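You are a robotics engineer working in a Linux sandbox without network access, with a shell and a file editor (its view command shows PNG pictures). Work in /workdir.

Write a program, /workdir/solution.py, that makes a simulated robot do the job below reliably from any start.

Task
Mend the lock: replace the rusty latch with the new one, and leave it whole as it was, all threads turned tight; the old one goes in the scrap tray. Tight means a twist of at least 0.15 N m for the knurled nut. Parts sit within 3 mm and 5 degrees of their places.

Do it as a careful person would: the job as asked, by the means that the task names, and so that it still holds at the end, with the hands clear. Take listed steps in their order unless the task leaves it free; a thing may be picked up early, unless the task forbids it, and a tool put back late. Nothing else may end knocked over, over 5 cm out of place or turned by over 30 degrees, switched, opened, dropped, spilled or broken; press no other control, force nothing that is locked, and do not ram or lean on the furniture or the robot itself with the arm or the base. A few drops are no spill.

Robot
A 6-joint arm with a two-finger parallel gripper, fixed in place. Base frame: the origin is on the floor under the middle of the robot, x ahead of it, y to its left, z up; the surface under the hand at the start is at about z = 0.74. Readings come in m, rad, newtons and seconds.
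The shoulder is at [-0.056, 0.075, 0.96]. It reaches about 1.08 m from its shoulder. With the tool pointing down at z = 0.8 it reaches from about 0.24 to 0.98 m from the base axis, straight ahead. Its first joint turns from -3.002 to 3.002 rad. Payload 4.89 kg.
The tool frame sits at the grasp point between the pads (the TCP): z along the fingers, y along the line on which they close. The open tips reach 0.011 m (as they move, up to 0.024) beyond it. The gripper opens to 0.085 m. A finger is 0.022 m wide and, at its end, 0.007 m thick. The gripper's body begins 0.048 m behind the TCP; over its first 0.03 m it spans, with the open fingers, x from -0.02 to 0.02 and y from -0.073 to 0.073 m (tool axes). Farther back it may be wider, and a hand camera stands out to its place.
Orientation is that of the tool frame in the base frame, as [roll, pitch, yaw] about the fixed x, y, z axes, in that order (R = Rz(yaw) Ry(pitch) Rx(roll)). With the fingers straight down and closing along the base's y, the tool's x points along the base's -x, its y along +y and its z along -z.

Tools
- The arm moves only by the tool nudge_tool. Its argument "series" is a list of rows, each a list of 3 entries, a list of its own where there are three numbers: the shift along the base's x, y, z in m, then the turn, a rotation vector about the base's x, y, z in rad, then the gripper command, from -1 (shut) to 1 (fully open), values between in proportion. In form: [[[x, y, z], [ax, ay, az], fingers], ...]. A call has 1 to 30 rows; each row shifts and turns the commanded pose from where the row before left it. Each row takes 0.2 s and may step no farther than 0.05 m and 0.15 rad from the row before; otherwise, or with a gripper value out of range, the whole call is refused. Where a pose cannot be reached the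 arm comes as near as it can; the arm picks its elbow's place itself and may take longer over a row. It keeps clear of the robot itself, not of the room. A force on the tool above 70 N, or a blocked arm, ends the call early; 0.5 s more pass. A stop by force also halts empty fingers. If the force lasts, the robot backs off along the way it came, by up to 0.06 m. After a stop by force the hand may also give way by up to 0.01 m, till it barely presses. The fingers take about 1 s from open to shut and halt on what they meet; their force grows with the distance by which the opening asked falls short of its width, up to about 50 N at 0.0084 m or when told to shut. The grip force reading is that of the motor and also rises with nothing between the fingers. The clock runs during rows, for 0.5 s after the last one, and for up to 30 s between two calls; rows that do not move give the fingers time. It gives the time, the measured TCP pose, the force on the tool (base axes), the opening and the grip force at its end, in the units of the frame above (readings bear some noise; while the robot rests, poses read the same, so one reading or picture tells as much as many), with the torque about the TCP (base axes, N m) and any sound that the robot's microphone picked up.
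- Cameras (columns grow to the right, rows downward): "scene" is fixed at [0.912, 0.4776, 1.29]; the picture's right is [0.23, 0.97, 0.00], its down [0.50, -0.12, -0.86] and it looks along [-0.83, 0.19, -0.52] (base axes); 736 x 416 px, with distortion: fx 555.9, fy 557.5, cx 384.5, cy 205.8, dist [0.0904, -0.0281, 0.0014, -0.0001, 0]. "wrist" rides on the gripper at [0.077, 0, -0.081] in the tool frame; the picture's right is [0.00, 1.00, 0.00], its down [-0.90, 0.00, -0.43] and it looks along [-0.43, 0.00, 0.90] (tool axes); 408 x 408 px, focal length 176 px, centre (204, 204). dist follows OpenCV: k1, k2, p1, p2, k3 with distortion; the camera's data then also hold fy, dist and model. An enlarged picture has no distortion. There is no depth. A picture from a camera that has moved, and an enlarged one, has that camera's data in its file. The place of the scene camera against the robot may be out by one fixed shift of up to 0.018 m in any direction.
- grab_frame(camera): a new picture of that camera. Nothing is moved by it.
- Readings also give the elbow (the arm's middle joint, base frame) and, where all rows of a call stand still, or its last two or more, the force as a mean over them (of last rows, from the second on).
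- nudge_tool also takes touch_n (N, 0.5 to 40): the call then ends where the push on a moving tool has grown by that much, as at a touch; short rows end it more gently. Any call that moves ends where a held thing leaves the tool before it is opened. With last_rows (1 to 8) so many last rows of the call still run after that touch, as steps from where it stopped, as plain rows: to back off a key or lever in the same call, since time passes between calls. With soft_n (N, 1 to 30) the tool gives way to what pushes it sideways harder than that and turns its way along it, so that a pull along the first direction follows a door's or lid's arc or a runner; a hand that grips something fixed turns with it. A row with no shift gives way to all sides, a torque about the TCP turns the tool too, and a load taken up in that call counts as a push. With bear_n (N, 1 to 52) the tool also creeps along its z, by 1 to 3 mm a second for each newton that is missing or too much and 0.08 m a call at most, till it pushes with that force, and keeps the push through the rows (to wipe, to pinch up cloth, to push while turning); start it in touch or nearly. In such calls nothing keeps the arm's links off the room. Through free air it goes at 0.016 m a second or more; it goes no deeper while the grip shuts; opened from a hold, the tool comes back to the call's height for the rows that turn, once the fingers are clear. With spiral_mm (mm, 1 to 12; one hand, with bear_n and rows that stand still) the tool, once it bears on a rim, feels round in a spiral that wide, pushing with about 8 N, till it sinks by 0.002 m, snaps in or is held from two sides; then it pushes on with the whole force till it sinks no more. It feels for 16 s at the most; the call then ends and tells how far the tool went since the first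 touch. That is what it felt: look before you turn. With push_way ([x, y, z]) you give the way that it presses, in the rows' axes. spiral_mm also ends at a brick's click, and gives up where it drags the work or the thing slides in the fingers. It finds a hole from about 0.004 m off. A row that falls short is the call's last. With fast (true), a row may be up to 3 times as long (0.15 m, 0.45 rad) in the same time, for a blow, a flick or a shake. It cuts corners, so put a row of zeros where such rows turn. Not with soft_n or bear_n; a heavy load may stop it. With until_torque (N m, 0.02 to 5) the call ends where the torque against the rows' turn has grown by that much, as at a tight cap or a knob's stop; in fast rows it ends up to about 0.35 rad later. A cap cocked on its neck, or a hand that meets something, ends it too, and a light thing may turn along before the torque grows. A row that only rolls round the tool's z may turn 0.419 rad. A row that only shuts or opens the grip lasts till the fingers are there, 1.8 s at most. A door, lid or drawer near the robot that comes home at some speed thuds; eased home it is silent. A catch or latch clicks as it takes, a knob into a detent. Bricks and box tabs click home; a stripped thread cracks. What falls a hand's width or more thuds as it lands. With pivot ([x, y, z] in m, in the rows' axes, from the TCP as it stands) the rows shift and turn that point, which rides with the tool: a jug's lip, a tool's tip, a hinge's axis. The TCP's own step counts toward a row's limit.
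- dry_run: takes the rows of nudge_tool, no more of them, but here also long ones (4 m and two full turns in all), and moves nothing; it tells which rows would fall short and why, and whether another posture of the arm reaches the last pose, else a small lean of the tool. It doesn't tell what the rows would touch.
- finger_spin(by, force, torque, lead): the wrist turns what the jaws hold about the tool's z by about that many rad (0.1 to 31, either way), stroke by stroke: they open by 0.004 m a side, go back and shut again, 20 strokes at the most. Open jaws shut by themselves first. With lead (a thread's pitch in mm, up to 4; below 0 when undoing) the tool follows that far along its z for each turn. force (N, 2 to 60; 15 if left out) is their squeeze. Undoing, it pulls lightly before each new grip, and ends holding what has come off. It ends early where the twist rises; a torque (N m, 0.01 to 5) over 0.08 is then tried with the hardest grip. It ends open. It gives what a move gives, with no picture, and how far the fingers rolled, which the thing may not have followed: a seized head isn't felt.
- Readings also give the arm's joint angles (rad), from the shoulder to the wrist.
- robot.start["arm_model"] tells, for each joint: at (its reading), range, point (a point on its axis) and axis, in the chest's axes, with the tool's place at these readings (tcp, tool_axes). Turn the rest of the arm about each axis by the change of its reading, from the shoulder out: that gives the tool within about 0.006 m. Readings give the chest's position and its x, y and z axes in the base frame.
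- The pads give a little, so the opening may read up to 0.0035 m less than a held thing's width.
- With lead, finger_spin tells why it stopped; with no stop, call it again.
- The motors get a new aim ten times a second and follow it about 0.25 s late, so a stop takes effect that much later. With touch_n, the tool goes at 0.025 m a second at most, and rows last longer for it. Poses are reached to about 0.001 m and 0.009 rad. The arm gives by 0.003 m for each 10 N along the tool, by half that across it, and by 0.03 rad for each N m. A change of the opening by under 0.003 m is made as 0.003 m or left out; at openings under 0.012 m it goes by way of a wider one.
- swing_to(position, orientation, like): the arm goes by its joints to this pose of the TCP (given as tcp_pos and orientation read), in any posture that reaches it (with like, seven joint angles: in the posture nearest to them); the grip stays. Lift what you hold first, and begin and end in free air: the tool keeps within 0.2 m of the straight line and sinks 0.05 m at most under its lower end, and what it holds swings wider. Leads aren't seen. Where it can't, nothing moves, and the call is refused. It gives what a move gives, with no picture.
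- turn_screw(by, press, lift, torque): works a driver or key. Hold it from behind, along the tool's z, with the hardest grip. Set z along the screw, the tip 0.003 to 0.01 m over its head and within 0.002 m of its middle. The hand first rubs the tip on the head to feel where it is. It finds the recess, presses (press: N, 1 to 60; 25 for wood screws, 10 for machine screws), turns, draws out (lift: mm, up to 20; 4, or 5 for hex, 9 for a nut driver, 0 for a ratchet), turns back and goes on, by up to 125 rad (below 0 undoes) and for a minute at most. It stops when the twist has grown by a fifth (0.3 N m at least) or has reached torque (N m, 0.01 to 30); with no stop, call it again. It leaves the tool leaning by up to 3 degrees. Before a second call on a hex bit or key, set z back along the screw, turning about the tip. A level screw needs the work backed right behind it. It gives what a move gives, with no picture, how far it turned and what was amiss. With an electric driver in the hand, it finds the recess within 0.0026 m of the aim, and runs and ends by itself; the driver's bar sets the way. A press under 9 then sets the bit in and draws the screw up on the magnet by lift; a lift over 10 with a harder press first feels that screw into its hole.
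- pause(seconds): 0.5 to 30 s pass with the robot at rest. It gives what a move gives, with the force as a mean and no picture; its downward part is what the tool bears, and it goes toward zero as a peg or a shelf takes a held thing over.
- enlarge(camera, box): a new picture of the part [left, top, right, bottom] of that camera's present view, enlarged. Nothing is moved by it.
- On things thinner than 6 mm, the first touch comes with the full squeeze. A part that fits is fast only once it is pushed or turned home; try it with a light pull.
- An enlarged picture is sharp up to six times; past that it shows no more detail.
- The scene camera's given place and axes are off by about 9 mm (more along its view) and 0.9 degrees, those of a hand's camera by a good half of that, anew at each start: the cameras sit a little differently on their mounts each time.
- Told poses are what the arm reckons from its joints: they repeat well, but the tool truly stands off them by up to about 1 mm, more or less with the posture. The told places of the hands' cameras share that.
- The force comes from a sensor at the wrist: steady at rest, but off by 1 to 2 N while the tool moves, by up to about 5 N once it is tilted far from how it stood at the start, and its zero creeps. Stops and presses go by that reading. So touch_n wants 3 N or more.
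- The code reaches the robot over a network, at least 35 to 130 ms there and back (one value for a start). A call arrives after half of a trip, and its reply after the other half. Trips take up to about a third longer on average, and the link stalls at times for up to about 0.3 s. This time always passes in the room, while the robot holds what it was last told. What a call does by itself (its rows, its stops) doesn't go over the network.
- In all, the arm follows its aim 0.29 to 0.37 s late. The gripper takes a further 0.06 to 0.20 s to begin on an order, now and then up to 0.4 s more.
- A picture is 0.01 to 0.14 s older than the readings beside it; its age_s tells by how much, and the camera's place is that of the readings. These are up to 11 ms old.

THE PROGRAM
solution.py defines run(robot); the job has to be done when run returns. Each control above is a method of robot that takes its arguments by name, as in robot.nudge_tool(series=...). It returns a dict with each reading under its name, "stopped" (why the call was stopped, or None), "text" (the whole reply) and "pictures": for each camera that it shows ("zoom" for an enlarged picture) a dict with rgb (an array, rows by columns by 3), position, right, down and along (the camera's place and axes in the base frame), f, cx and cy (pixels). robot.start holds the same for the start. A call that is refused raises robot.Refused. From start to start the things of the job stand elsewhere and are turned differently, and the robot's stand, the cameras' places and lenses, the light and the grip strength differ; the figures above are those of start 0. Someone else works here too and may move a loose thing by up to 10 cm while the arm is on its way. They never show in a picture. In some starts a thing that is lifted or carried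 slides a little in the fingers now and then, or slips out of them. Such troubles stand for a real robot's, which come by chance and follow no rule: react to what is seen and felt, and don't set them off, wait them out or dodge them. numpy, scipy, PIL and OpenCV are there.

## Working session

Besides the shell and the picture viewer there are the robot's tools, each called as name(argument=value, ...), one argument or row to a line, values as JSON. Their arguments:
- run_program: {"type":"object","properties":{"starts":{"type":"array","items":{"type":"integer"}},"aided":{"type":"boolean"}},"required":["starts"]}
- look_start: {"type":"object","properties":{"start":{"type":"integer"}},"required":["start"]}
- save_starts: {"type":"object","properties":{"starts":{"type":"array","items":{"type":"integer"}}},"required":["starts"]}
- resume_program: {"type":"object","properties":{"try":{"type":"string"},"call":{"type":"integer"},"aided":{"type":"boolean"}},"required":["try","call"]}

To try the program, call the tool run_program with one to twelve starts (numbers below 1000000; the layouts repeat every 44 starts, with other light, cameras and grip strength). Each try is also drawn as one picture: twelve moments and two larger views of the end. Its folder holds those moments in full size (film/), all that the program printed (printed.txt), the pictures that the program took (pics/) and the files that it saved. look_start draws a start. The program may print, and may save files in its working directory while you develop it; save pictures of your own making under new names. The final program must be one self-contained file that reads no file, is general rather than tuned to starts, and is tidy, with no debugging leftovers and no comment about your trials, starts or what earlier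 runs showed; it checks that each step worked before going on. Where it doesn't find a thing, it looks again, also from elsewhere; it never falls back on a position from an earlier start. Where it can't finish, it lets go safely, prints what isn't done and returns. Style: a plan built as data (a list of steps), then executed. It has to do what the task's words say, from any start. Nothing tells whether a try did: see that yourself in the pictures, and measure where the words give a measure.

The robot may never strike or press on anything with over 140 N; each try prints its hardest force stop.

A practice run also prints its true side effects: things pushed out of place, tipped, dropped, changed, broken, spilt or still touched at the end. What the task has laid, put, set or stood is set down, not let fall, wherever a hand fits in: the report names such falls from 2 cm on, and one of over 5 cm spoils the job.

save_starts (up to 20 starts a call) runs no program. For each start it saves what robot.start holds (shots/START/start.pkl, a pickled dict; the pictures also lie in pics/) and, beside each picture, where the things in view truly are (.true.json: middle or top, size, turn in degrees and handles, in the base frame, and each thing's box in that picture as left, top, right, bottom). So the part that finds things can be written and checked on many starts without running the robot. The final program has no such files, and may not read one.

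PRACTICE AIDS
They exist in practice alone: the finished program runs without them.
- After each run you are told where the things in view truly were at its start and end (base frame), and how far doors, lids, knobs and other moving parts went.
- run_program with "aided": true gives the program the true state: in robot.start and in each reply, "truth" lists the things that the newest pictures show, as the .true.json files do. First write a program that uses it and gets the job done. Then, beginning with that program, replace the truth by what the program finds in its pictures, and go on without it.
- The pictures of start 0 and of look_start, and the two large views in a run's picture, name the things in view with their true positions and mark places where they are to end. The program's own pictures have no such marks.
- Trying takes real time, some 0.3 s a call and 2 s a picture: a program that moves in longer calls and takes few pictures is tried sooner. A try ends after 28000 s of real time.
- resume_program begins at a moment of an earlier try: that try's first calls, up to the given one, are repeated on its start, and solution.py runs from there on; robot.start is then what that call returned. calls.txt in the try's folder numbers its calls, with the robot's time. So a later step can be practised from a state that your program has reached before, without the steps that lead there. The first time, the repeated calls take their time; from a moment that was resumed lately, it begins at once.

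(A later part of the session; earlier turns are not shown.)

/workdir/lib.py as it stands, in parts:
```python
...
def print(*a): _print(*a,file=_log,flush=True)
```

```bash
cd /workdir; cat lib.py; cat body.py; cat runs/014_start21/log.txt | cut -c1-260 | head -150
```

```text
import numpy as np, pickle
from scipy.spatial.transform import Rotation as Rot
def Rof(r): return Rot.from_euler('xyz', r['orientation'])
def down(yaw): return Rot.from_euler('z',yaw)*Rot.from_euler('y',np.pi)
def G(w): return float(np.clip(w/0.085*2-1,-1,1))
class A:
    def __init__(s,robot,g=1):
        s.robot=robot; s.r=robot.start; s.g=g; s.sync(); s.names=('knurled nut','lock cover','new latch','rusty latch')
    def sync(s):
        s.p=np.array(s.r['tcp_pos']); s.R=Rof(s.r)
    def yaw(s):
        x=s.R.apply([-1,0,0]); a=np.arctan2(x[1],x[0]); j=s.r['joint angles']; ref=j[0]-j[6]
        return ref+(a-ref+np.pi)%(2*np.pi)-np.pi
    def show(s,tag):
        r=s.r
        print(tag,'t',r['time'],'p',r['tcp_pos'],'e',np.round((r['tcp_pos']-s.p)*1e3,1),np.round((Rof(r)*s.R.inv()).as_rotvec()*1e3),'F',r['ft_force'],'T',r['wrist_torque'],'w',r['gripper_width'],r['grip_force'],'j',r['joint angles'][6])
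        for l in r['text'].split('\n'):
            if l.split(':')[0] not in ('time','tcp_pos','orientation','ft_force','wrist_torque','gripper_width','grip_force','joint angles','elbow','chest position','chest axes',"joints allow a turn about the tool's z of"): print('    >',l[:110]) if not l.startswith('mean') else None
    def go(s,p,yaw=None,g=None,step=0.04,tag='go',still=0,**kw):
        if g is not None: s.g=g
        d=np.array(p)-s.p; rows=[]
        y0=s.yaw(); y1=y0 if yaw is None else yaw
        n=int(max(1,np.ceil(np.linalg.norm(d)/step),np.ceil(abs(y1-y0)/0.13)))
        R=s.R
        for i in range(n):
            R2=down(y0+(y1-y0)*(i+1)/n) if yaw is not None else R
            rows.append([list(d/n),list((R2*R.inv()).as_rotvec()),s.g]); R=R2
        rows+=[[[0,0,0],[0,0,0],s.g]]*still
        for i in range(0,len(rows),30):
            s.r=s.robot.nudge_tool(series=rows[i:i+30],**kw)
        s.p=np.array(p,float); s.R=R
        if s.r['stopped']: s.p[2]=s.r['tcp_pos'][2]
        s.show(tag); return s.r
    def by(s,d,**kw): return s.go(s.p+d,**kw)
    def grip(s,w):
        s.g=G(w); s.r=s.robot.nudge_tool(series=[[[0,0,0],[0,0,0],s.g]]); s.show('grip')
    def call(s,name,**kw):
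        s.r=getattr(s.robot,name)(**kw); s.sync(); s.show(name); return s.r
    def zoom(s,box): return s.robot.enlarge(camera='wrist',box=box)
    def wz(s,P,half=50):
        d=Rof(s.r).inv().apply(np.array(P)-s.r['tcp_pos'])-[0.077,0,-0.081]
        z=d@[-0.43,0,0.903]; u=204+176.4*d[1]/z; v=204+176.4*(d@[-0.903,0,-0.43])/z
        u=np.clip(u,half,408-half);v=np.clip(v,half,408-half)
        r=s.zoom([int(u-half),int(v-half),int(u-half)+2*half,int(v-half)+2*half]); s.truth(r); return r
    def truth(s,r):
        print('      ',[(t['name'][:5],t['centre'],t['yaw'],t['tilt']) for t in r.get('truth',[]) if t['name'] in s.names and 'centre' in t])
    def szoom(s,P,half=45):
        p=s.robot.grab_frame(camera='scene')['pictures']['scene']
        d=np.array(P)-p['position']; u=p['f']*(d@p['right'])/(d@p['along'])+p['cx']; v=p['f']*(d@p['down'])/(d@p['along'])+p['cy']
        r=s.robot.enlarge(camera='scene',box=[int(u-half*1.77),int(v-half),int(u+half*1.77),int(v+half)]); s.truth(r)
_log=open('log.txt','w'); _print=print
def print(*a): _print(*a,file=_log,flush=True)
class Lost(Exception): pass
def run(robot):
    import cv2
    a=A(robot,1); a.names=('knurled nut','lock cover','new latch','rusty latch','scrap tray'); DATA=[]; T={}
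    def upd(r):
        nuts=[]
        for t in r.get('truth',[]):
            if 'top' in t: t=dict(t,centre=t['top'])
            if t['name']=='knurled nut': nuts.append(t)
            else: T[t['name']]=t
        T['nuts']=nuts
    def shot(tag,P=None,half=204):
        if P is None: r=robot.grab_frame(camera='wrist'); a.truth(r); p=r['pictures']['wrist']
        else: r=a.wz(P,half); p=r['pictures']['zoom']
        upd(r); DATA.append(dict(tag=tag,pic=p,truth=r.get('truth'),tcp=a.r['tcp_pos'],ori=a.r['orientation'],w=a.r['gripper_width']))
    def go(*x,**k):
        a.go(*x,**k)
        if a.r['stopped'] and 'touch_n' not in k or (a.r['stopped'] and 'force on the tool changed' not in a.r['stopped']):
            raise Lost()
    def by(d,**k): go(a.p+d,**k)
    def near(y,ref,per=np.pi): return ref+(y-ref+per/2)%per-per/2
    def u(y): return np.array([np.cos(y),np.sin(y),0])
    def at(p,z): return np.array([p[0],p[1],z])
    upd(robot.start); C=np.array(T['lock cover']['centre']); Y=np.radians(T['lock cover']['yaw'])
    L=lambda x,y,z: at(C+u(Y)*x+u(Y+np.pi/2)*y,z)
    J=np.arctan2(C[1],C[0])-0.1
    def park(r):
        best=None
        for x in np.arange(-0.2,0.16,0.01):
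            for y in np.arange(-0.28,-0.13,0.01):
                p=L(x,y,0)[:2]
                if all(np.linalg.norm(p-q)>r+s for q,s in obst) and (best is None or np.hypot(x,y)<best[0]): best=(np.hypot(x,y),p)
        obst.append((best[1],r)); return best[1]
    def seek(name,z,yawf,half,off=0.0):
        for k in range(3):
            t=T[name]; c=np.array(t['centre']); ty=np.radians(t['yaw']); y=yawf(ty,c)
            go(at(c+off*u(ty),z),y); shot('wide '+name); shot('over '+name,c,half)
            if np.linalg.norm(np.array(T[name]['centre'])-c)<0.002: return at(c+off*u(ty),0),y
            _print('MOVED',name,c,T[name])
    rob=lambda ty,c: near(ty,np.arctan2(c[1],c[0]))
    def insert(p,z0,z1,yaw,offs):
        for dx,dy in offs:
            go(at(p+u(Y)*dx*1e-3+u(Y+np.pi/2)*dy*1e-3,z0),yaw,step=0.01)
            go(at(a.p,z1-0.004),step=0.002,touch_n=4,tag='insert')
            if a.r['tcp_pos'][2]<z1+0.003: return
            by([0,0,z0-a.p[2]])
        raise Lost()
    def centred(name,p,yaw_t,yaw):
        t=T[name] if isinstance(name,str) else name
        off=np.array(t['centre'])-a.r['tcp_pos']; print('IN HAND',t,off)
        return p-at(off,0)
    try:
        for dy,z,o in [(0,0.93,-0.03),(-90,0.86,0.02),(-45,0.91,0),(0,0.86,0.01),(45,0.91,0),(90,0.86,0.02)]:
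            y=J+np.radians(dy); go(at(C+o*u(y),z),y)
            if dy==0 and z>0.9: shot('wide lock')
            shot('cal',at(C,0.77),95 if z<0.9 else 70)
        go(L(-0.15,-0.15,0.95),J); shot('wide bench')
        obst=[(C[:2],0.1),(np.array(T['new latch']['centre'][:2]),0.06),(np.array(T['scrap tray']['centre'][:2]),0.095),(L(0.2,-0.03,0)[:2],0.09)]
        spots=[]; cs=park(0.085)
        for st in (L(-0.047,-0.028,0),L(0.044,-0.003,0)):
            go(at(st,0.86),Y,G(0.036)); shot('nut on',at(st,0.795),34); go(at(st,0.811),Y,step=0.01)
            for i in range(5):
                a.call('finger_spin',by=-31,force=15,torque=1.0,lead=-0.8)
                if a.r['stopped'] and 'come off' in a.r['stopped']: break
            else: raise Lost()
            a.g=-1; by([0,0,0.03]); s=park(0.04); spots.append(s); go(at(s,0.85),Y); shot('held nut',a.p+[0,0,-0.017],34)
            go(at(s,0.778),Y); by([0,0,-0.02],touch_n=4,step=0.002); a.grip(0.04); by([0,0,0.07])
            shot('parked nut',at(s,0.75),34)
        K=L(-0.002,-0.006,0)
        go(at(K,0.86),Y,G(0.045)); shot('cover on',at(C,0.785),85); go(at(K,0.812),Y,step=0.01); a.grip(0); by([0,0,0.04],step=0.005)
        go(at(cs,0.85),Y); shot('held cover',a.p+[0,0,-0.02]-0.015*u(Y),130); go(at(cs,0.78),Y); by([0,0,-0.02],touch_n=4,step=0.002); a.grip(0.06); by([0,0,0.09]); shot('parked cover',at(cs,0.745),70)
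        S=L(0.027,0.0195,0)
        go(at(S,0.85),Y); shot('rusty in',L(0.021,0.019,0.77),85); a.grip(0.017)
        go(at(S-0.001*u(Y+np.pi/2),0.805),Y,step=0.02); go(at(a.p,0.790),step=0.003,touch_n=6); a.grip(0); by([0,0,0.03],step=0.005); by([0,0,0.03])
        p,y=seek('scrap tray',0.85,rob,130)
        shot('held rusty',a.p+[0,0,-0.02]-0.02*u(y),90)
        go(at(centred('rusty latch',p,0,y),0.785),y); by([0,0,-0.025],touch_n=4,step=0.002); a.grip(0.035); by([0,0,0.09]); shot('rusty in tray',at(p,0.75),100)
        p,y=seek('new latch',0.84,rob,80,0.006); flip=y-np.radians(T['new latch']['yaw'])
        go(at(p,0.769),y,step=0.02); shot('at new latch',at(p,0.75),110); a.grip(0); by([0,0,0.08],step=0.02)
        shot('held new',a.p+[0,0,-0.02]-0.02*u(y),90)
        y=near(Y+flip,J,2*np.pi); go(at(S,0.85),y); go(at(S,0.815),y); shot('held new hover',a.p+[0,0,-0.02]-0.02*u(y),90)
        insert(centred('new latch',L(0.021,0.0195,0),0,y),0.812,0.790,y,[(0,0),(0,0.8),(0,-0.8),(0,1.6),(0,-1.6)])
        a.grip(0.016); by([0,0,0.06],step=0.01); a.grip(0.06); shot('new in',L(0.021,0.019,0.77),85)
        T['lock cover']=dict(centre=at(cs,0.75)+C-at(K,C[2]),yaw=np.degrees(Y))
        p,y=seek('lock cover',0.86,lambda ty,c: near(ty,Y,2*np.pi),80); p=p-0.002*u(y)-0.006*u(y+np.pi/2); a.grip(0.045)
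        go(at(p,0.7705),y,step=0.02); a.grip(0); by([0,0,0.08],step=0.02); shot('held cover',a.p+[0,0,-0.02]-0.015*u(y),130)
        go(at(K,0.85),Y); go(at(K,0.828),Y); shot('held cover hover',a.p+[0,0,-0.02]-0.015*u(Y),130)
        insert(centred('lock cover',C,0,Y),0.826,0.812,Y,[(0,0),(0,1),(0,-1),(1,0),(-1,0),(1,1),(-1,-1),(1,-1),(-1,1)])
        a.grip(0.04); by([0,0,0.05],step=0.01); shot('cover back',at(C,0.785),85)
        for st,s in zip((L(-0.047,-0.028,0),L(0.044,-0.003,0)),spots):
            for k in range(3):
                go(at(s,0.83),Y,G(0.04)); shot('wide nut'); t=min(T['nuts'],key=lambda t:np.linalg.norm(np.array(t['centre'][:2])-s))
                if np.linalg.norm(np.array(t['centre'][:2])-s)<0.003: break
                _print('MOVED nut',s,t); s=np.array(t['centre'][:2])
            shot('over nut',at(s,0.75),34)
            go(at(t['centre'],0.767),Y,step=0.02); a.grip(0); by([0,0,0.08],step=0.02); go(at(st,0.85),Y); go(at(st,0.826),Y)
            shot('held nut hover',a.p+[0,0,-0.017],34); t=min(T['nuts'],key=lambda t:np.linalg.norm(np.array(t['centre'])-a.p))
            go(at(centred(t,st,0,Y),0.826),Y); by([0,0,-0.016],step=0.002,touch_n=5)
            for i in range(4):
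                a.call('finger_spin',by=31,force=15,torque=0.3,lead=0.8)
                if a.r['stopped']: break
            a.g=G(0.036); by([0,0,0.045]); shot('nut tight',at(st,0.795),34)
        _print('FINISHED')
    except Lost:
        _print('LOST',a.r['stopped']); a.sync(); a.call('pause',seconds=2); shot('lost'); a.szoom(a.p-[0,0,0.05],70)
    finally:
        pickle.dump(dict(start={k:robot.start[k] for k in('tcp_pos','orientation','pictures')},shots=DATA),open('data.pkl','wb'))
go t 3.3 p [0.4368, 0.6761, 0.9306] e [ 0.6 -0.5  0.6] [ 3. -0. -3.] F [0.6, -0.6, 0.0] T [0.08, 0.06, 0.0] w 0.0851 0.1 j -0.003
       [('new l', [0.114, 0.624, 0.748], 174.0, 0), ('lock ', [0.455, 0.7, 0.794], 0.0, 0), ('knurl', [0.408, 0.672, 0.791], 0.0, 0), ('knurl', [0.499, 0.697, 0.791], 0.0, 0), ('rusty', [0.476, 0.719, 0.769], 0.0, 0), ('scrap', [0.288, 0.555, 0.751], -79.0, 0)
       [('new l', [0.114, 0.624, 0.748], 174.0, 0), ('lock ', [0.455, 0.7, 0.794], 0.0, 0), ('knurl', [0.408, 0.672, 0.791], 0.0, 0), ('knurl', [0.499, 0.697, 0.791], 0.0, 0), ('rusty', [0.476, 0.719, 0.769], 0.0, 0), ('scrap', [0.288, 0.555, 0.751], -79.0, 0)
go t 6.8 p [0.4706, 0.687, 0.8603] e [ 0.  -0.5  0.3] [ 6.  2. -1.] F [-0.2, -0.9, 0.0] T [0.11, -0.04, 0.02] w 0.0851 0.1 j 1.539
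       [('new l', [0.114, 0.624, 0.748], 174.0, 0), ('lock ', [0.455, 0.7, 0.794], 0.0, 0), ('knurl', [0.408, 0.672, 0.791], 0.0, 0), ('knurl', [0.499, 0.697, 0.791], 0.0, 0), ('rusty', [0.476, 0.719, 0.769], 0.0, 0), ('scrap', [0.288, 0.555, 0.751], -79.0, 0)
go t 9.0 p [0.4548, 0.6992, 0.9097] e [-0.2 -0.8 -0.3] [-4.  4.  3.] F [0.2, -0.7, -0.2] T [0.1, 0.02, -0.01] w 0.0851 0.1 j 0.777
       [('new l', [0.114, 0.624, 0.748], 174.0, 0), ('lock ', [0.455, 0.7, 0.794], 0.0, 0), ('knurl', [0.408, 0.672, 0.791], 0.0, 0), ('knurl', [0.499, 0.697, 0.791], 0.0, 0), ('rusty', [0.476, 0.719, 0.769], 0.0, 0), ('scrap', [0.288, 0.555, 0.751], -79.0, 0)
go t 11.2 p [0.461, 0.7071, 0.8604] e [-0.3 -0.7  0.4] [-2.  4.  4.] F [0.2, -0.1, -0.2] T [0.01, 0.02, 0.02] w 0.0851 0.1 j -0.009
       [('new l', [0.114, 0.624, 0.748], 174.0, 0), ('lock ', [0.455, 0.7, 0.794], 0.0, 0), ('knurl', [0.408, 0.672, 0.791], 0.0, 0), ('knurl', [0.499, 0.697, 0.791], 0.0, 0), ('rusty', [0.476, 0.719, 0.769], 0.0, 0), ('scrap', [0.288, 0.555, 0.751], -79.0, 0)
go t 13.4 p [0.4549, 0.6994, 0.9098] e [-0.1 -0.6 -0.2] [ 0. -1.  6.] F [-0.1, -0.6, 0.0] T [0.08, -0.02, 0.0] w 0.0851 0.0 j -0.796
       [('new l', [0.114, 0.624, 0.748], 174.0, 0), ('lock ', [0.455, 0.7, 0.794], 0.0, 0), ('knurl', [0.408, 0.672, 0.791], 0.0, 0), ('knurl', [0.499, 0.697, 0.791], 0.0, 0), ('rusty', [0.476, 0.719, 0.769], 0.0, 0), ('scrap', [0.288, 0.555, 0.751], -79.0, 0)
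go t 15.6 p [0.4395, 0.7124, 0.86] e [ 0.1 -0.1  0. ] [-5.  1.  2.] F [-0.5, -0.3, 0.0] T [0.03, -0.07, 0.02] w 0.0851 0.1 j -1.552
       [('new l', [0.114, 0.624, 0.748], 174.0, 0), ('lock ', [0.455, 0.7, 0.794], 0.0, 0), ('knurl', [0.408, 0.672, 0.791], 0.0, 0), ('knurl', [0.499, 0.697, 0.791], 0.0, 0), ('rusty', [0.476, 0.719, 0.769], 0.0, 0), ('scrap', [0.288, 0.555, 0.751], -79.0, 0)
go t 18.9 p [0.3051, 0.5493, 0.9496] e [ 0.1 -0.7 -0.4] [-3.  0.  2.] F [0.3, -0.1, -0.1] T [0.0, 0.04, 0.01] w 0.0851 0.0 j 0.031
       [('new l', [0.114, 0.624, 0.748], 174.0, 0), ('lock ', [0.455, 0.7, 0.794], 0.0, 0), ('knurl', [0.408, 0.672, 0.791], 0.0, 0), ('knurl', [0.499, 0.697, 0.791], 0.0, 0), ('rusty', [0.476, 0.719, 0.769], 0.0, 0), ('scrap', [0.288, 0.555, 0.751], -79.0, 0)
go t 21.1 p [0.4081, 0.6708, 0.8594] e [ 0.1 -1.2 -0.6] [2. 2. 4.] F [-0.5, -0.9, 0.3] T [0.11, -0.08, 0.02] w 0.0363 0.0 j 0.909
       [('new l', [0.114, 0.624, 0.748], 174.0, 0), ('lock ', [0.455, 0.7, 0.794], 0.0, 0), ('knurl', [0.408, 0.672, 0.791], 0.0, 0), ('knurl', [0.499, 0.697, 0.791], 0.0, 0), ('rusty', [0.476, 0.719, 0.769], 0.0, 0), ('scrap', [0.288, 0.555, 0.751], -79.0, 0)
go t 22.9 p [0.4083, 0.671, 0.8098] e [ 0.3 -1.  -1.2] [4. 2. 6.] F [-0.2, -0.7, 0.4] T [0.08, -0.03, 0.02] w 0.0363 0.1 j 0.908
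finger_spin t 91.2 p [0.4083, 0.6719, 0.8138] e [0. 0. 0.] [0. 0. 0.] F [0.2, -0.5, -0.3] T [0.07, 0.04, 0.0] w 0.0319 0.2 j -2.58
    > fingers rolled: -16.057
    > strokes: 6
finger_spin t 154.0 p [0.4087, 0.6719, 0.8161] e [0. 0. 0.] [0. 0. 0.] F [0.1, 0.3, -0.8] T [-0.06, 0.02, 0.01] w 0.0319 0.1 j -2.573
    > fingers rolled: -12.566
    > strokes: 5
finger_spin t 200.1 p [0.4079, 0.6721, 0.8219] e [0. 0. 0.] [0. 0. 0.] F [0.3, -0.1, -1.1] T [-0.01, 0.06, -0.01] w 0.0209 46.0 j -2.569
    > fingers rolled: -9.425
    > strokes: 4
    > stopped: it has come off its thread and is still held
go t 201.1 p [0.408, 0.672, 0.852] e [ 0.1 -0.1  0.1] [-2. -2.  0.] F [0.2, -0.3, -0.8] T [0.03, 0.04, 0.0] w 0.0209 45.4 j -2.569
go t 207.2 p [0.3946, 0.4583, 0.8493] e [-0.4 -1.7 -0.7] [ 4. -2.  4.] F [0.6, -0.2, -0.7] T [-0.01, 0.1, 0.01] w 0.0209 46.3 j 0.698
       [('new l', [0.114, 0.624, 0.748], 174.0, 0), ('lock ', [0.455, 0.7, 0.794], 0.0, 0), ('knurl', [0.395, 0.459, 0.829], 180.0, 1), ('knurl', [0.499, 0.697, 0.791], 0.0, 0), ('rusty', [0.476, 0.719, 0.769], 0.0, 0), ('scrap', [0.288, 0.555, 0.751], -79.0, 
go t 208.4 p [0.3941, 0.4586, 0.7776] e [-0.9 -1.4 -0.4] [ 2. -2.  6.] F [0.1, 0.3, -0.4] T [-0.07, 0.02, 0.01] w 0.0209 45.4 j 0.698
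go t 210.6 p [0.3943, 0.4584, 0.7672] e [-0.7 -1.6  0. ] [ 2. -2.  4.] F [0.1, 0.1, 0.1] T [-0.01, -0.02, 0.02] w 0.0209 45.9 j 0.698
    > stopped in row 8: the force on the tool changed by as much as was asked; the commanded pose now lies on the ro
grip t 211.9 p [0.3942, 0.4584, 0.7672] e [-0.8 -1.6  0. ] [ 2. -2.  4.] F [0.0, 0.0, -0.2] T [-0.03, -0.01, 0.02] w 0.04 0.0 j 0.698
go t 213.0 p [0.3943, 0.4586, 0.8373] e [-0.7 -1.4  0.1] [ 4. -3.  4.] F [0.0, -0.2, -0.4] T [0.0, 0.01, -0.01] w 0.04 0.1 j 0.698
       [('new l', [0.114, 0.624, 0.748], 174.0, 0), ('lock ', [0.455, 0.7, 0.794], 0.0, 0), ('knurl', [0.395, 0.458, 0.746], 180.0, 0), ('knurl', [0.499, 0.697, 0.791], 0.0, 0), ('rusty', [0.476, 0.719, 0.769], 0.0, 0), ('scrap', [0.288, 0.555, 0.751], -79.0, 
go t 215.2 p [0.4983, 0.6963, 0.8603] e [-0.7 -0.7  0.3] [ 1. -2.  6.] F [0.2, 0.2, -0.7] T [-0.04, 0.02, 0.0] w 0.0361 0.1 j 0.841
       [('new l', [0.114, 0.624, 0.748], 174.0, 0), ('lock ', [0.455, 0.7, 0.794], 0.0, 0), ('knurl', [0.395, 0.458, 0.746], 180.0, 0), ('knurl', [0.499, 0.697, 0.791], 0.0, 0), ('rusty', [0.476, 0.719, 0.769], 0.0, 0), ('scrap', [0.288, 0.555, 0.751], -79.0, 
go t 217.0 p [0.4992, 0.6957, 0.8117] e [ 0.2 -1.3  0.7] [ 4. -2.  4.] F [0.1, 0.4, -0.7] T [-0.08, 0.02, 0.02] w 0.0361 0.1 j 0.84
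finger_spin t 285.6 p [0.4993, 0.6969, 0.8149] e [0. 0. 0.] [0. 0. 0.] F [0.3, 0.6, -0.4] T [-0.1, 0.03, 0.0] w 0.0319 0.1 j -2.644
    > fingers rolled: -16.057
    > strokes: 6
finger_spin t 348.9 p [0.4989, 0.6972, 0.8163] e [0. 0. 0.] [0. 0. 0.] F [0.0, -0.4, -0.6] T [0.04, -0.01, 0.01] w 0.0319 0.0 j -2.637
    > fingers rolled: -12.566
    > strokes: 5
finger_spin t 395.3 p [0.4994, 0.6969, 0.822] e [0. 0. 0.] [0. 0. 0.] F [0.8, 0.0, -1.1] T [-0.02, 0.12, -0.02] w 0.0209 45.7 j -2.639
    > fingers rolled: -9.425
    > strokes: 4
    > stopped: it has come off its thread and is still held
go t 396.2 p [0.4991, 0.6969, 0.852] e [-0.3  0.   0. ] [0. 0. 0.] F [0.6, -0.6, -1.4] T [0.07, 0.07, -0.01] w 0.0209 45.6 j -2.639
go t 402.4 p [0.6051, 0.4403, 0.8494] e [ 0.1  0.3 -0.6] [0. 0. 6.] F [0.8, -0.2, -0.9] T [-0.01, 0.11, 0.0] w 0.0209 45.7 j 0.482
       [('new l', [0.114, 0.624, 0.748], 174.0, 0), ('lock ', [0.455, 0.7, 0.794], 0.0, 0), ('knurl', [0.395, 0.458, 0.746], 180.0, 0), ('knurl', [0.606, 0.44, 0.829], -180.0, 1), ('rusty', [0.476, 0.719, 0.769], 0.0, 0), ('scrap', [0.288, 0.555, 0.751], -79.0
go t 403.5 p [0.6048, 0.4406, 0.777] e [-0.2  0.6 -1. ] [0. 0. 7.] F [0.3, 0.1, -0.8] T [-0.03, 0.04, 0.02] w 0.0209 45.9 j 0.482
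go t 405.8 p [0.6048, 0.4405, 0.7676] e [-0.2  0.5  0. ] [0. 0. 7.] F [0.4, 0.0, 0.1] T [0.0, 0.02, 0.02] w 0.0209 45.2 j 0.482
    > stopped in row 8: the force on the tool changed by as much as was asked; the commanded pose now lies on the ro
grip t 407.1 p [0.6047, 0.4406, 0.7676] e [-0.3  0.6  0. ] [0. 0. 7.] F [-0.1, 0.1, -0.3] T [-0.03, -0.03, 0.02] w 0.04 0.1 j 0.482
go t 408.2 p [0.6049, 0.4405, 0.8378] e [-0.1  0.5  0.2] [2. 0. 7.] F [0.4, -0.1, -1.0] T [0.0, 0.05, -0.01] w 0.04 0.0 j 0.482
       [('new l', [0.114, 0.624, 0.748], 174.0, 0), ('lock ', [0.455, 0.7, 0.794], 0.0, 0), ('knurl', [0.395, 0.458, 0.746], 180.0, 0), ('knurl', [0.605, 0.44, 0.746], -180.0, 0), ('rusty', [0.476, 0.719, 0.769], 0.0, 0), ('scrap', [0.288, 0.555, 0.751], -79.0
go t 411.5 p [0.453, 0.6942, 0.8593] e [ 0.   0.2 -0.7] [ 1. -0. -4.] F [0.8, -0.5, -0.8] T [0.06, 0.09, 0.0] w 0.0449 0.1 j 0.89
       [('new l', [0.114, 0.624, 0.748], 174.0, 0), ('lock ', [0.455, 0.7, 0.794], 0.0, 0), ('knurl', [0.395, 0.458, 0.746], 180.0, 0), ('knurl', [0.605, 0.44, 0.746], -180.0, 0), ('rusty', [0.476, 0.719, 0.769], 0.0, 0), ('scrap', [0.288, 0.555, 0.751], -79.0
go t 414.2 p [0.4525, 0.6947, 0.8114] e [-0.5  0.7 -0.6] [ 1. -0. -2.] F [0.9, 0.0, -0.6] T [-0.01, 0.11, 0.02] w 0.0449 0.1 j 0.89
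grip t 415.7 p [0.4523, 0.6947, 0.8111] e [-0.7  0.7 -0.9] [ 1. -0. -2.] F [0.5, -0.8, -0.2] T [0.11, 0.1, 0.03] w 0.026 45.7 j 0.89
go t 418.2 p [0.4527, 0.6948, 0.8517] e [-0.3  0.8 -0.3] [ 1. -0. -2.] F [0.5, 0.1, -3.4] T [-0.04, 0.07, -0.02] w 0.026 45.3 j 0.89
go t 419.9 p [0.5043, 0.5204, 0.8495] e [-0.7  0.4 -0.5] [ 1. -0. -4.] F [0.9, 0.2, -3.4] T [-0.07, 0.11, -0.01] w 0.026 46.1 j 0.67
       [('new l', [0.114, 0.624, 0.748], 174.0, 0), ('lock ', [0.507, 0.526, 0.832], 0.0, 0), ('knurl', [0.395, 0.458, 0.746], 180.0, 0), ('knurl', [0.605, 0.44, 0.746], -180.0, 0), ('rusty', [0.476, 0.719, 0.769], 0.0, 0), ('scrap', [0.288, 0.555, 0.751], -79
go t 421.1 p [0.5042, 0.5204, 0.7793] e [-0.8  0.4 -0.7] [ 1. -0. -2.] F [0.5, -0.2, -2.9] T [0.01, 0.06, 0.01] w 0.026 45.8 j 0.67
go t 423.4 p [0.5043, 0.5206, 0.7694] e [-0.7  0.6  0. ] [ 1. -0. -2.] F [0.4, 0.0, -2.5] T [-0.04, 0.03, 0.0] w 0.026 45.9 j 0.67
    > stopped in row 8: the force on the tool changed by as much as was asked; the commanded pose now lies on the ro
grip t 424.9 p [0.5043, 0.5206, 0.7694] e [-0.7  0.6  0. ] [ 1. -0. -4.] F [1.2, 0.2, -0.1] T [-0.05, 0.16, 0.01] w 0.0601 0.1 j 0.67
go t 426.2 p [0.504, 0.5204, 0.8595] e [-1.   0.4  0.1] [ 1. -0. -4.] F [0.7, 0.0, -0.7] T [-0.01, 0.1, -0.02] w 0.0601 0.1 j 0.67
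       [('new l', [0.114, 0.624, 0.748], 174.0, 0), ('lock ', [0.507, 0.527, 0.752], 0.0, 0), ('knurl', [0.395, 0.458, 0.746], 180.0, 0), ('knurl', [0.605, 0.44, 0.746], -180.0, 0), ('rusty', [0.476, 0.719, 0.769], 0.0, 0), ('scrap', [0.288, 0.555, 0.751], -79
go t 429.1 p [0.4822, 0.7192, 0.8494] e [ 0.2 -0.3 -0.6] [ 1. -0. -4.] F [0.3, -0.3, -0.3] T [0.04, 0.04, 0.0] w 0.0601 0.1 j 0.881
       [('new l', [0.114, 0.624, 0.748], 174.0, 0), ('lock ', [0.507, 0.527, 0.752], 0.0, 0), ('knurl', [0.395, 0.458, 0.746], 180.0, 0), ('knurl', [0.605, 0.44, 0.746], -180.0, 0), ('rusty', [0.476, 0.719, 0.769], 0.0, 0), ('scrap', [0.288, 0.555, 0.751], -79
grip t 431.6 p [0.4813, 0.7199, 0.8495] e [-0.7  0.4 -0.5] [ 1. -0. -4.] F [0.4, -0.3, -0.3] T [0.03, 0.04, 0.0] w 0.0167 0.1 j 0.883
go t 432.9 p [0.4817, 0.7192, 0.8047] e [-0.3  0.7 -0.3] [ 1. -0. -4.] F [0.7, -0.1, -0.7] T [0.0, 0.09, 0.01] w 0.0167 0.0 j 0.881
go t 434.6 p [0.4823, 0.7187, 0.7971] e [0.3 0.2 0. ] [ 1. -0. -4.] F [1.5, -0.6, -0.5] T [-0.09, 0.16, 0.0] w 0.0167 0.1 j 0.881
    > stopped in row 6: the force on the tool changed by as much as was asked; the commanded pose now lies on the ro
grip t 436.0 p [0.4823, 0.7187, 0.7971] e [0.3 0.2 0. ] [ 1. -0. -4.] F [0.8, 0.4, -0.2] T [-0.07, 0.09, 0.0] w 0.0 37.5 j 0.881
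go t 438.1 p [0.4824, 0.7196, 0.8277] e [0.4 1.1 0.6] [ 1. -0. -4.] F [0.2, -0.2, -0.2] T [0.01, 0.03, -0.01] w 0.0 36.9 j 0.881
go t 439.0 p [0.4817, 0.7187, 0.8568] e [-0.3  0.2 -0.3] [ 1. -0. -4.] F [0.8, 0.2, -0.9] T [-0.03, 0.11, -0.02] w 0.0 36.9 j 0.881
go t 442.5 p [0.2872, 0.5549, 0.851] e [-0.8 -0.1  1. ] [ 0. -0.  2.] F [0.6, -0.4, -0.5] T [0.05, 0.09, 0.01] w 0.0 37.1 j -0.808
       [('new l', [0.114, 0.624, 0.748], 174.0, 0), ('lock ', [0.507, 0.527, 0.752], 0.0, 0), ('knurl', [0.395, 0.458, 0.746], 180.0, 0), ('knurl', [0.605, 0.44, 0.746], -180.0, 0), ('rusty', [0.476, 0.719, 0.769], 0.0, 0), ('scrap', [0.288, 0.555, 0.751], -79
       [('new l', [0.114, 0.624, 0.748], 174.0, 0), ('lock ', [0.507, 0.527, 0.752], 0.0, 0), ('knurl', [0.395, 0.458, 0.746], 180.0, 0), ('knurl', [0.605, 0.44, 0.746], -180.0, 0), ('rusty', [0.476, 0.719, 0.769], 0.0, 0), ('scrap', [0.288, 0.555, 0.751], -79
       [('new l', [0.114, 0.624, 0.748], 174.0, 0), ('lock ', [0.507, 0.527, 0.752], 0.0, 0), ('knurl', [0.395, 0.458, 0.746], 180.0, 0), ('knurl', [0.605, 0.44, 0.746], -180.0, 0), ('rusty', [0.476, 0.719, 0.769], 0.0, 0), ('scrap', [0.288, 0.555, 0.751], -79
IN HAND {'name': 'rusty latch', 'centre': [0.476, 0.719, 0.769], 'size': [0.111, 0.022, 0.017], 'yaw': 0.0, 'tilt': 0, 'foot_top_z': [0.761, 0.778]} [ 0.1888  0.1641 -0.082 ]
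go t 444.8 p [0.0986, 0.3912, 0.7857] e [-0.6  0.3  0.7] [ 0. -2.  2.] F [0.2, 0.2, -0.2] T [-0.05, 0.04, 0.02] w 0.0 36.9 j -0.639
go t 448.2 p [0.0981, 0.3919, 0.7638] e [-1.1  1.   0. ] [-2. -1. -0.] F [0.2, -0.2, 0.4] T [0.0, 0.03, 0.0] w 0.0 37.0 j -0.637
    > stopped in row 13: the force on the tool changed by as much as was asked; the commanded pose now lies on the r
grip t 449.9 p [0.0981, 0.3919, 0.7638] e [-1.1  1.   0. ] [-2. -1. -0.] F [0.5, 0.0, -0.5] T [0.0, 0.07, 0.01] w 0.0348 0.1 j -0.637
go t 451.2 p [0.0979, 0.3916, 0.854] e [-1.3  0.7  0.2] [ 0. -0. -0.] F [0.5, -0.3, -0.7] T [0.04, 0.08, -0.02] w 0.0348 0.0 j -0.637
       [('new l', [0.114, 0.624, 0.748], 174.0, 0), ('lock ', [0.507, 0.527, 0.752], 0.0, 0), ('knurl', [0.395, 0.458, 0.746], 180.0, 0), ('knurl', [0.605, 0.44, 0.746], -180.0, 0), ('rusty', [0.476, 0.719, 0.769], 0.0, 0), ('scrap', [0.288, 0.555, 0.751], -79
go t 455.0 p [0.1071, 0.626, 0.8404] e [-0.9  1.4  0.4] [-2.  0.  4.] F [0.3, -0.1, -0.8] T [0.0, 0.02, -0.01] w 0.0348 0.1 j 1.381
       [('new l', [0.114, 0.624, 0.748], 174.0, 0), ('lock ', [0.507, 0.527, 0.752], 0.0, 0), ('knurl', [0.395, 0.458, 0.746], 180.0, 0), ('knurl', [0.605, 0.44, 0.746], -180.0, 0), ('rusty', [0.476, 0.719, 0.769], 0.0, 0), ('scrap', [0.288, 0.555, 0.751], -79
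       [('new l', [0.114, 0.624, 0.748], 174.0, 0), ('lock ', [0.507, 0.527, 0.752], 0.0, 0), ('knurl', [0.395, 0.458, 0.746], 180.0, 0), ('knurl', [0.605, 0.44, 0.746], -180.0, 0), ('rusty', [0.476, 0.719, 0.769], 0.0, 0), ('scrap', [0.288, 0.555, 0.751], -79
go t 456.7 p [0.1074, 0.6258, 0.7694] e [-0.6  1.2  0.4] [-1.  2.  7.] F [0.6, 0.3, -0.3] T [-0.05, 0.09, 0.02] w 0.0348 0.0 j 1.379
       [('new l', [0.114, 0.624, 0.748], 174.0, 0), ('lock ', [0.507, 0.527, 0.752], 0.0, 0), ('knurl', [0.395, 0.458, 0.746], 180.0, 0), ('knurl', [0.605, 0.44, 0.746], -180.0, 0), ('rusty', [0.476, 0.719, 0.769], 0.0, 0), ('scrap', [0.288, 0.555, 0.751], -79
grip t 458.5 p [0.1073, 0.6257, 0.7694] e [-0.7  1.1  0.4] [-1.  2. -2.] F [0.2, 0.2, -0.7] T [-0.02, 0.16, 0.02] w 0.0099 46.0 j 1.388
go t 460.1 p [0.1072, 0.6254, 0.8492] e [-0.8  0.8  0.2] [-1.  2. -2.] F [1.1, -0.3, -2.0] T [0.02, 0.16, -0.02] w 0.0099 46.0 j 1.388
       [('new l', [0.114, 0.625, 0.829], 174.0, 0), ('lock ', [0.507, 0.527, 0.752], 0.0, 0), ('knurl', [0.395, 0.458, 0.746], 180.0, 0), ('knurl', [0.605, 0.44, 0.746], -180.0, 0), ('rusty', [0.476, 0.719, 0.769], 0.0, 0), ('scrap', [0.288, 0.555, 0.751], -79
go t 461.5 p [0.1577, 0.6383, 0.8495] e [-324.3  -81.2    0. ] [-5.00e+00 -2.00e+00 -2.81e+03] F [0.1, -0.1, -1.0] T [-0.02, 0.01, -0.01] w 0.0 37.0 j 0.876
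    > stopped in row 4: the held thing left the tool; the commanded pose is now the measured one
pause t 464.1 p [0.1581, 0.6385, 0.8494] e [0. 0. 0.] [0. 0. 0.] F [0.1, -0.2, -0.3] T [0.0, 0.01, 0.0] w 0.0 36.8 j 0.878
       [('new l', [0.13, 0.625, 0.748], 175.0, 0), ('lock ', [0.507, 0.527, 0.752], 0.0, 0), ('knurl', [0.395, 0.458, 0.746], 180.0, 0), ('knurl', [0.605, 0.44, 0.746], -180.0, 0), ('rusty', [0.476, 0.719, 0.769], 0.0, 0), ('scrap', [0.288, 0.555, 0.751], -79.
       [('new l', [0.13, 0.625, 0.748], 175.0, 0), ('lock ', [0.507, 0.527, 0.752], 0.0, 0), ('knurl', [0.395, 0.458, 0.746], 180.0, 0), ('rusty', [0.476, 0.719, 0.769], 0.0, 0), ('scrap', [0.288, 0.555, 0.751], -79.0, 0)]
```

```bash
cd /workdir; ls runs/014_start21 runs/014_start21/pics | head -80; cat > dump.py <<'E'
import pickle,sys,cv2,numpy as np
d=pickle.load(open(sys.argv[1]+'/data.pkl','rb')); tags=sys.argv[3:]
ims=[]
for i,s in enumerate(d['shots']):
    if s['tag'] in tags or str(i) in tags:
        im=cv2.resize(np.ascontiguousarray(s['pic']['rgb'][:,:,::-1]),None,fx=1.5,fy=1.5,interpolation=cv2.INTER_CUBIC); cv2.putText(im,f"{i} {s['tag']}",(5,18),0,0.6,(0,0,255),2); ims.append(im)
while len(ims)%2 and len(ims)>1: ims.append(ims[0]*0)
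rows=[np.hstack(ims[i:i+2]) for i in range(0,len(ims),2)]
cv2.imwrite(sys.argv[2],np.vstack(rows))
print([(i,s['tag']) for i,s in enumerate(d['shots'])])
E
python3 dump.py runs/014_start21 /tmp/a.png "rusty in" "at new latch" "held new" "lost"
```

```text
runs/014_start21:
calls.txt
data.pkl
film
film.png
log.txt
pics
printed.txt
solution.py

runs/014_start21/pics:
000_scene.json
000_scene.png
000_wrist.json
000_wrist.png
002_wrist.json
002_wrist.png
003_zoom.json
003_zoom.png
006_zoom.json
006_zoom.png
008_zoom.json
008_zoom.png
010_zoom.json
010_zoom.png
013_zoom.json
013_zoom.png
015_zoom.json
015_zoom.png
018_wrist.json
018_wrist.png
020_zoom.json
020_zoom.png
030_zoom.json
030_zoom.png
036_zoom.json
036_zoom.png
038_zoom.json
038_zoom.png
048_zoom.json
048_zoom.png
053_zoom.json
053_zoom.png
055_zoom.json
055_zoom.png
061_zoom.json
061_zoom.png
066_zoom.json
066_zoom.png
068_zoom.json
068_zoom.png
077_wrist.json
077_wrist.png
078_zoom.json
078_zoom.png
079_zoom.json
079_zoom.png
084_zoom.json
084_zoom.png
086_wrist.json
086_wrist.png
087_zoom.json
087_zoom.png
089_zoom.json
089_zoom.png
092_zoom.json
092_zoom.png
095_wrist.json
095_wrist.png
096_scene.json
096_scene.png
097_zoom.json
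097_zoom.png
[(0, 'wide lock'), (1, 'cal'), (2, 'cal'), (3, 'cal'), (4, 'cal'), (5, 'cal'), (6, 'cal'), (7, 'wide bench'), (8, 'nut on'), (9, 'held nut'), (10, 'parked nut'), (11, 'nut on'), (12, 'held nut'), (13, 'parked nut'), (14, 'cover on'), (15, 'held cover'), (16, 'parked cover'), (17, 'rusty in'), (18, 'wide scrap tray'), (19, 'over scrap tray'), (20, 'held rusty'), (21, 'rusty in tray'), (22, 'wide new latch'), (23, 'over new latch'), (24, 'at new latch'), (25, 'held new'), (26, 'lost')]
```

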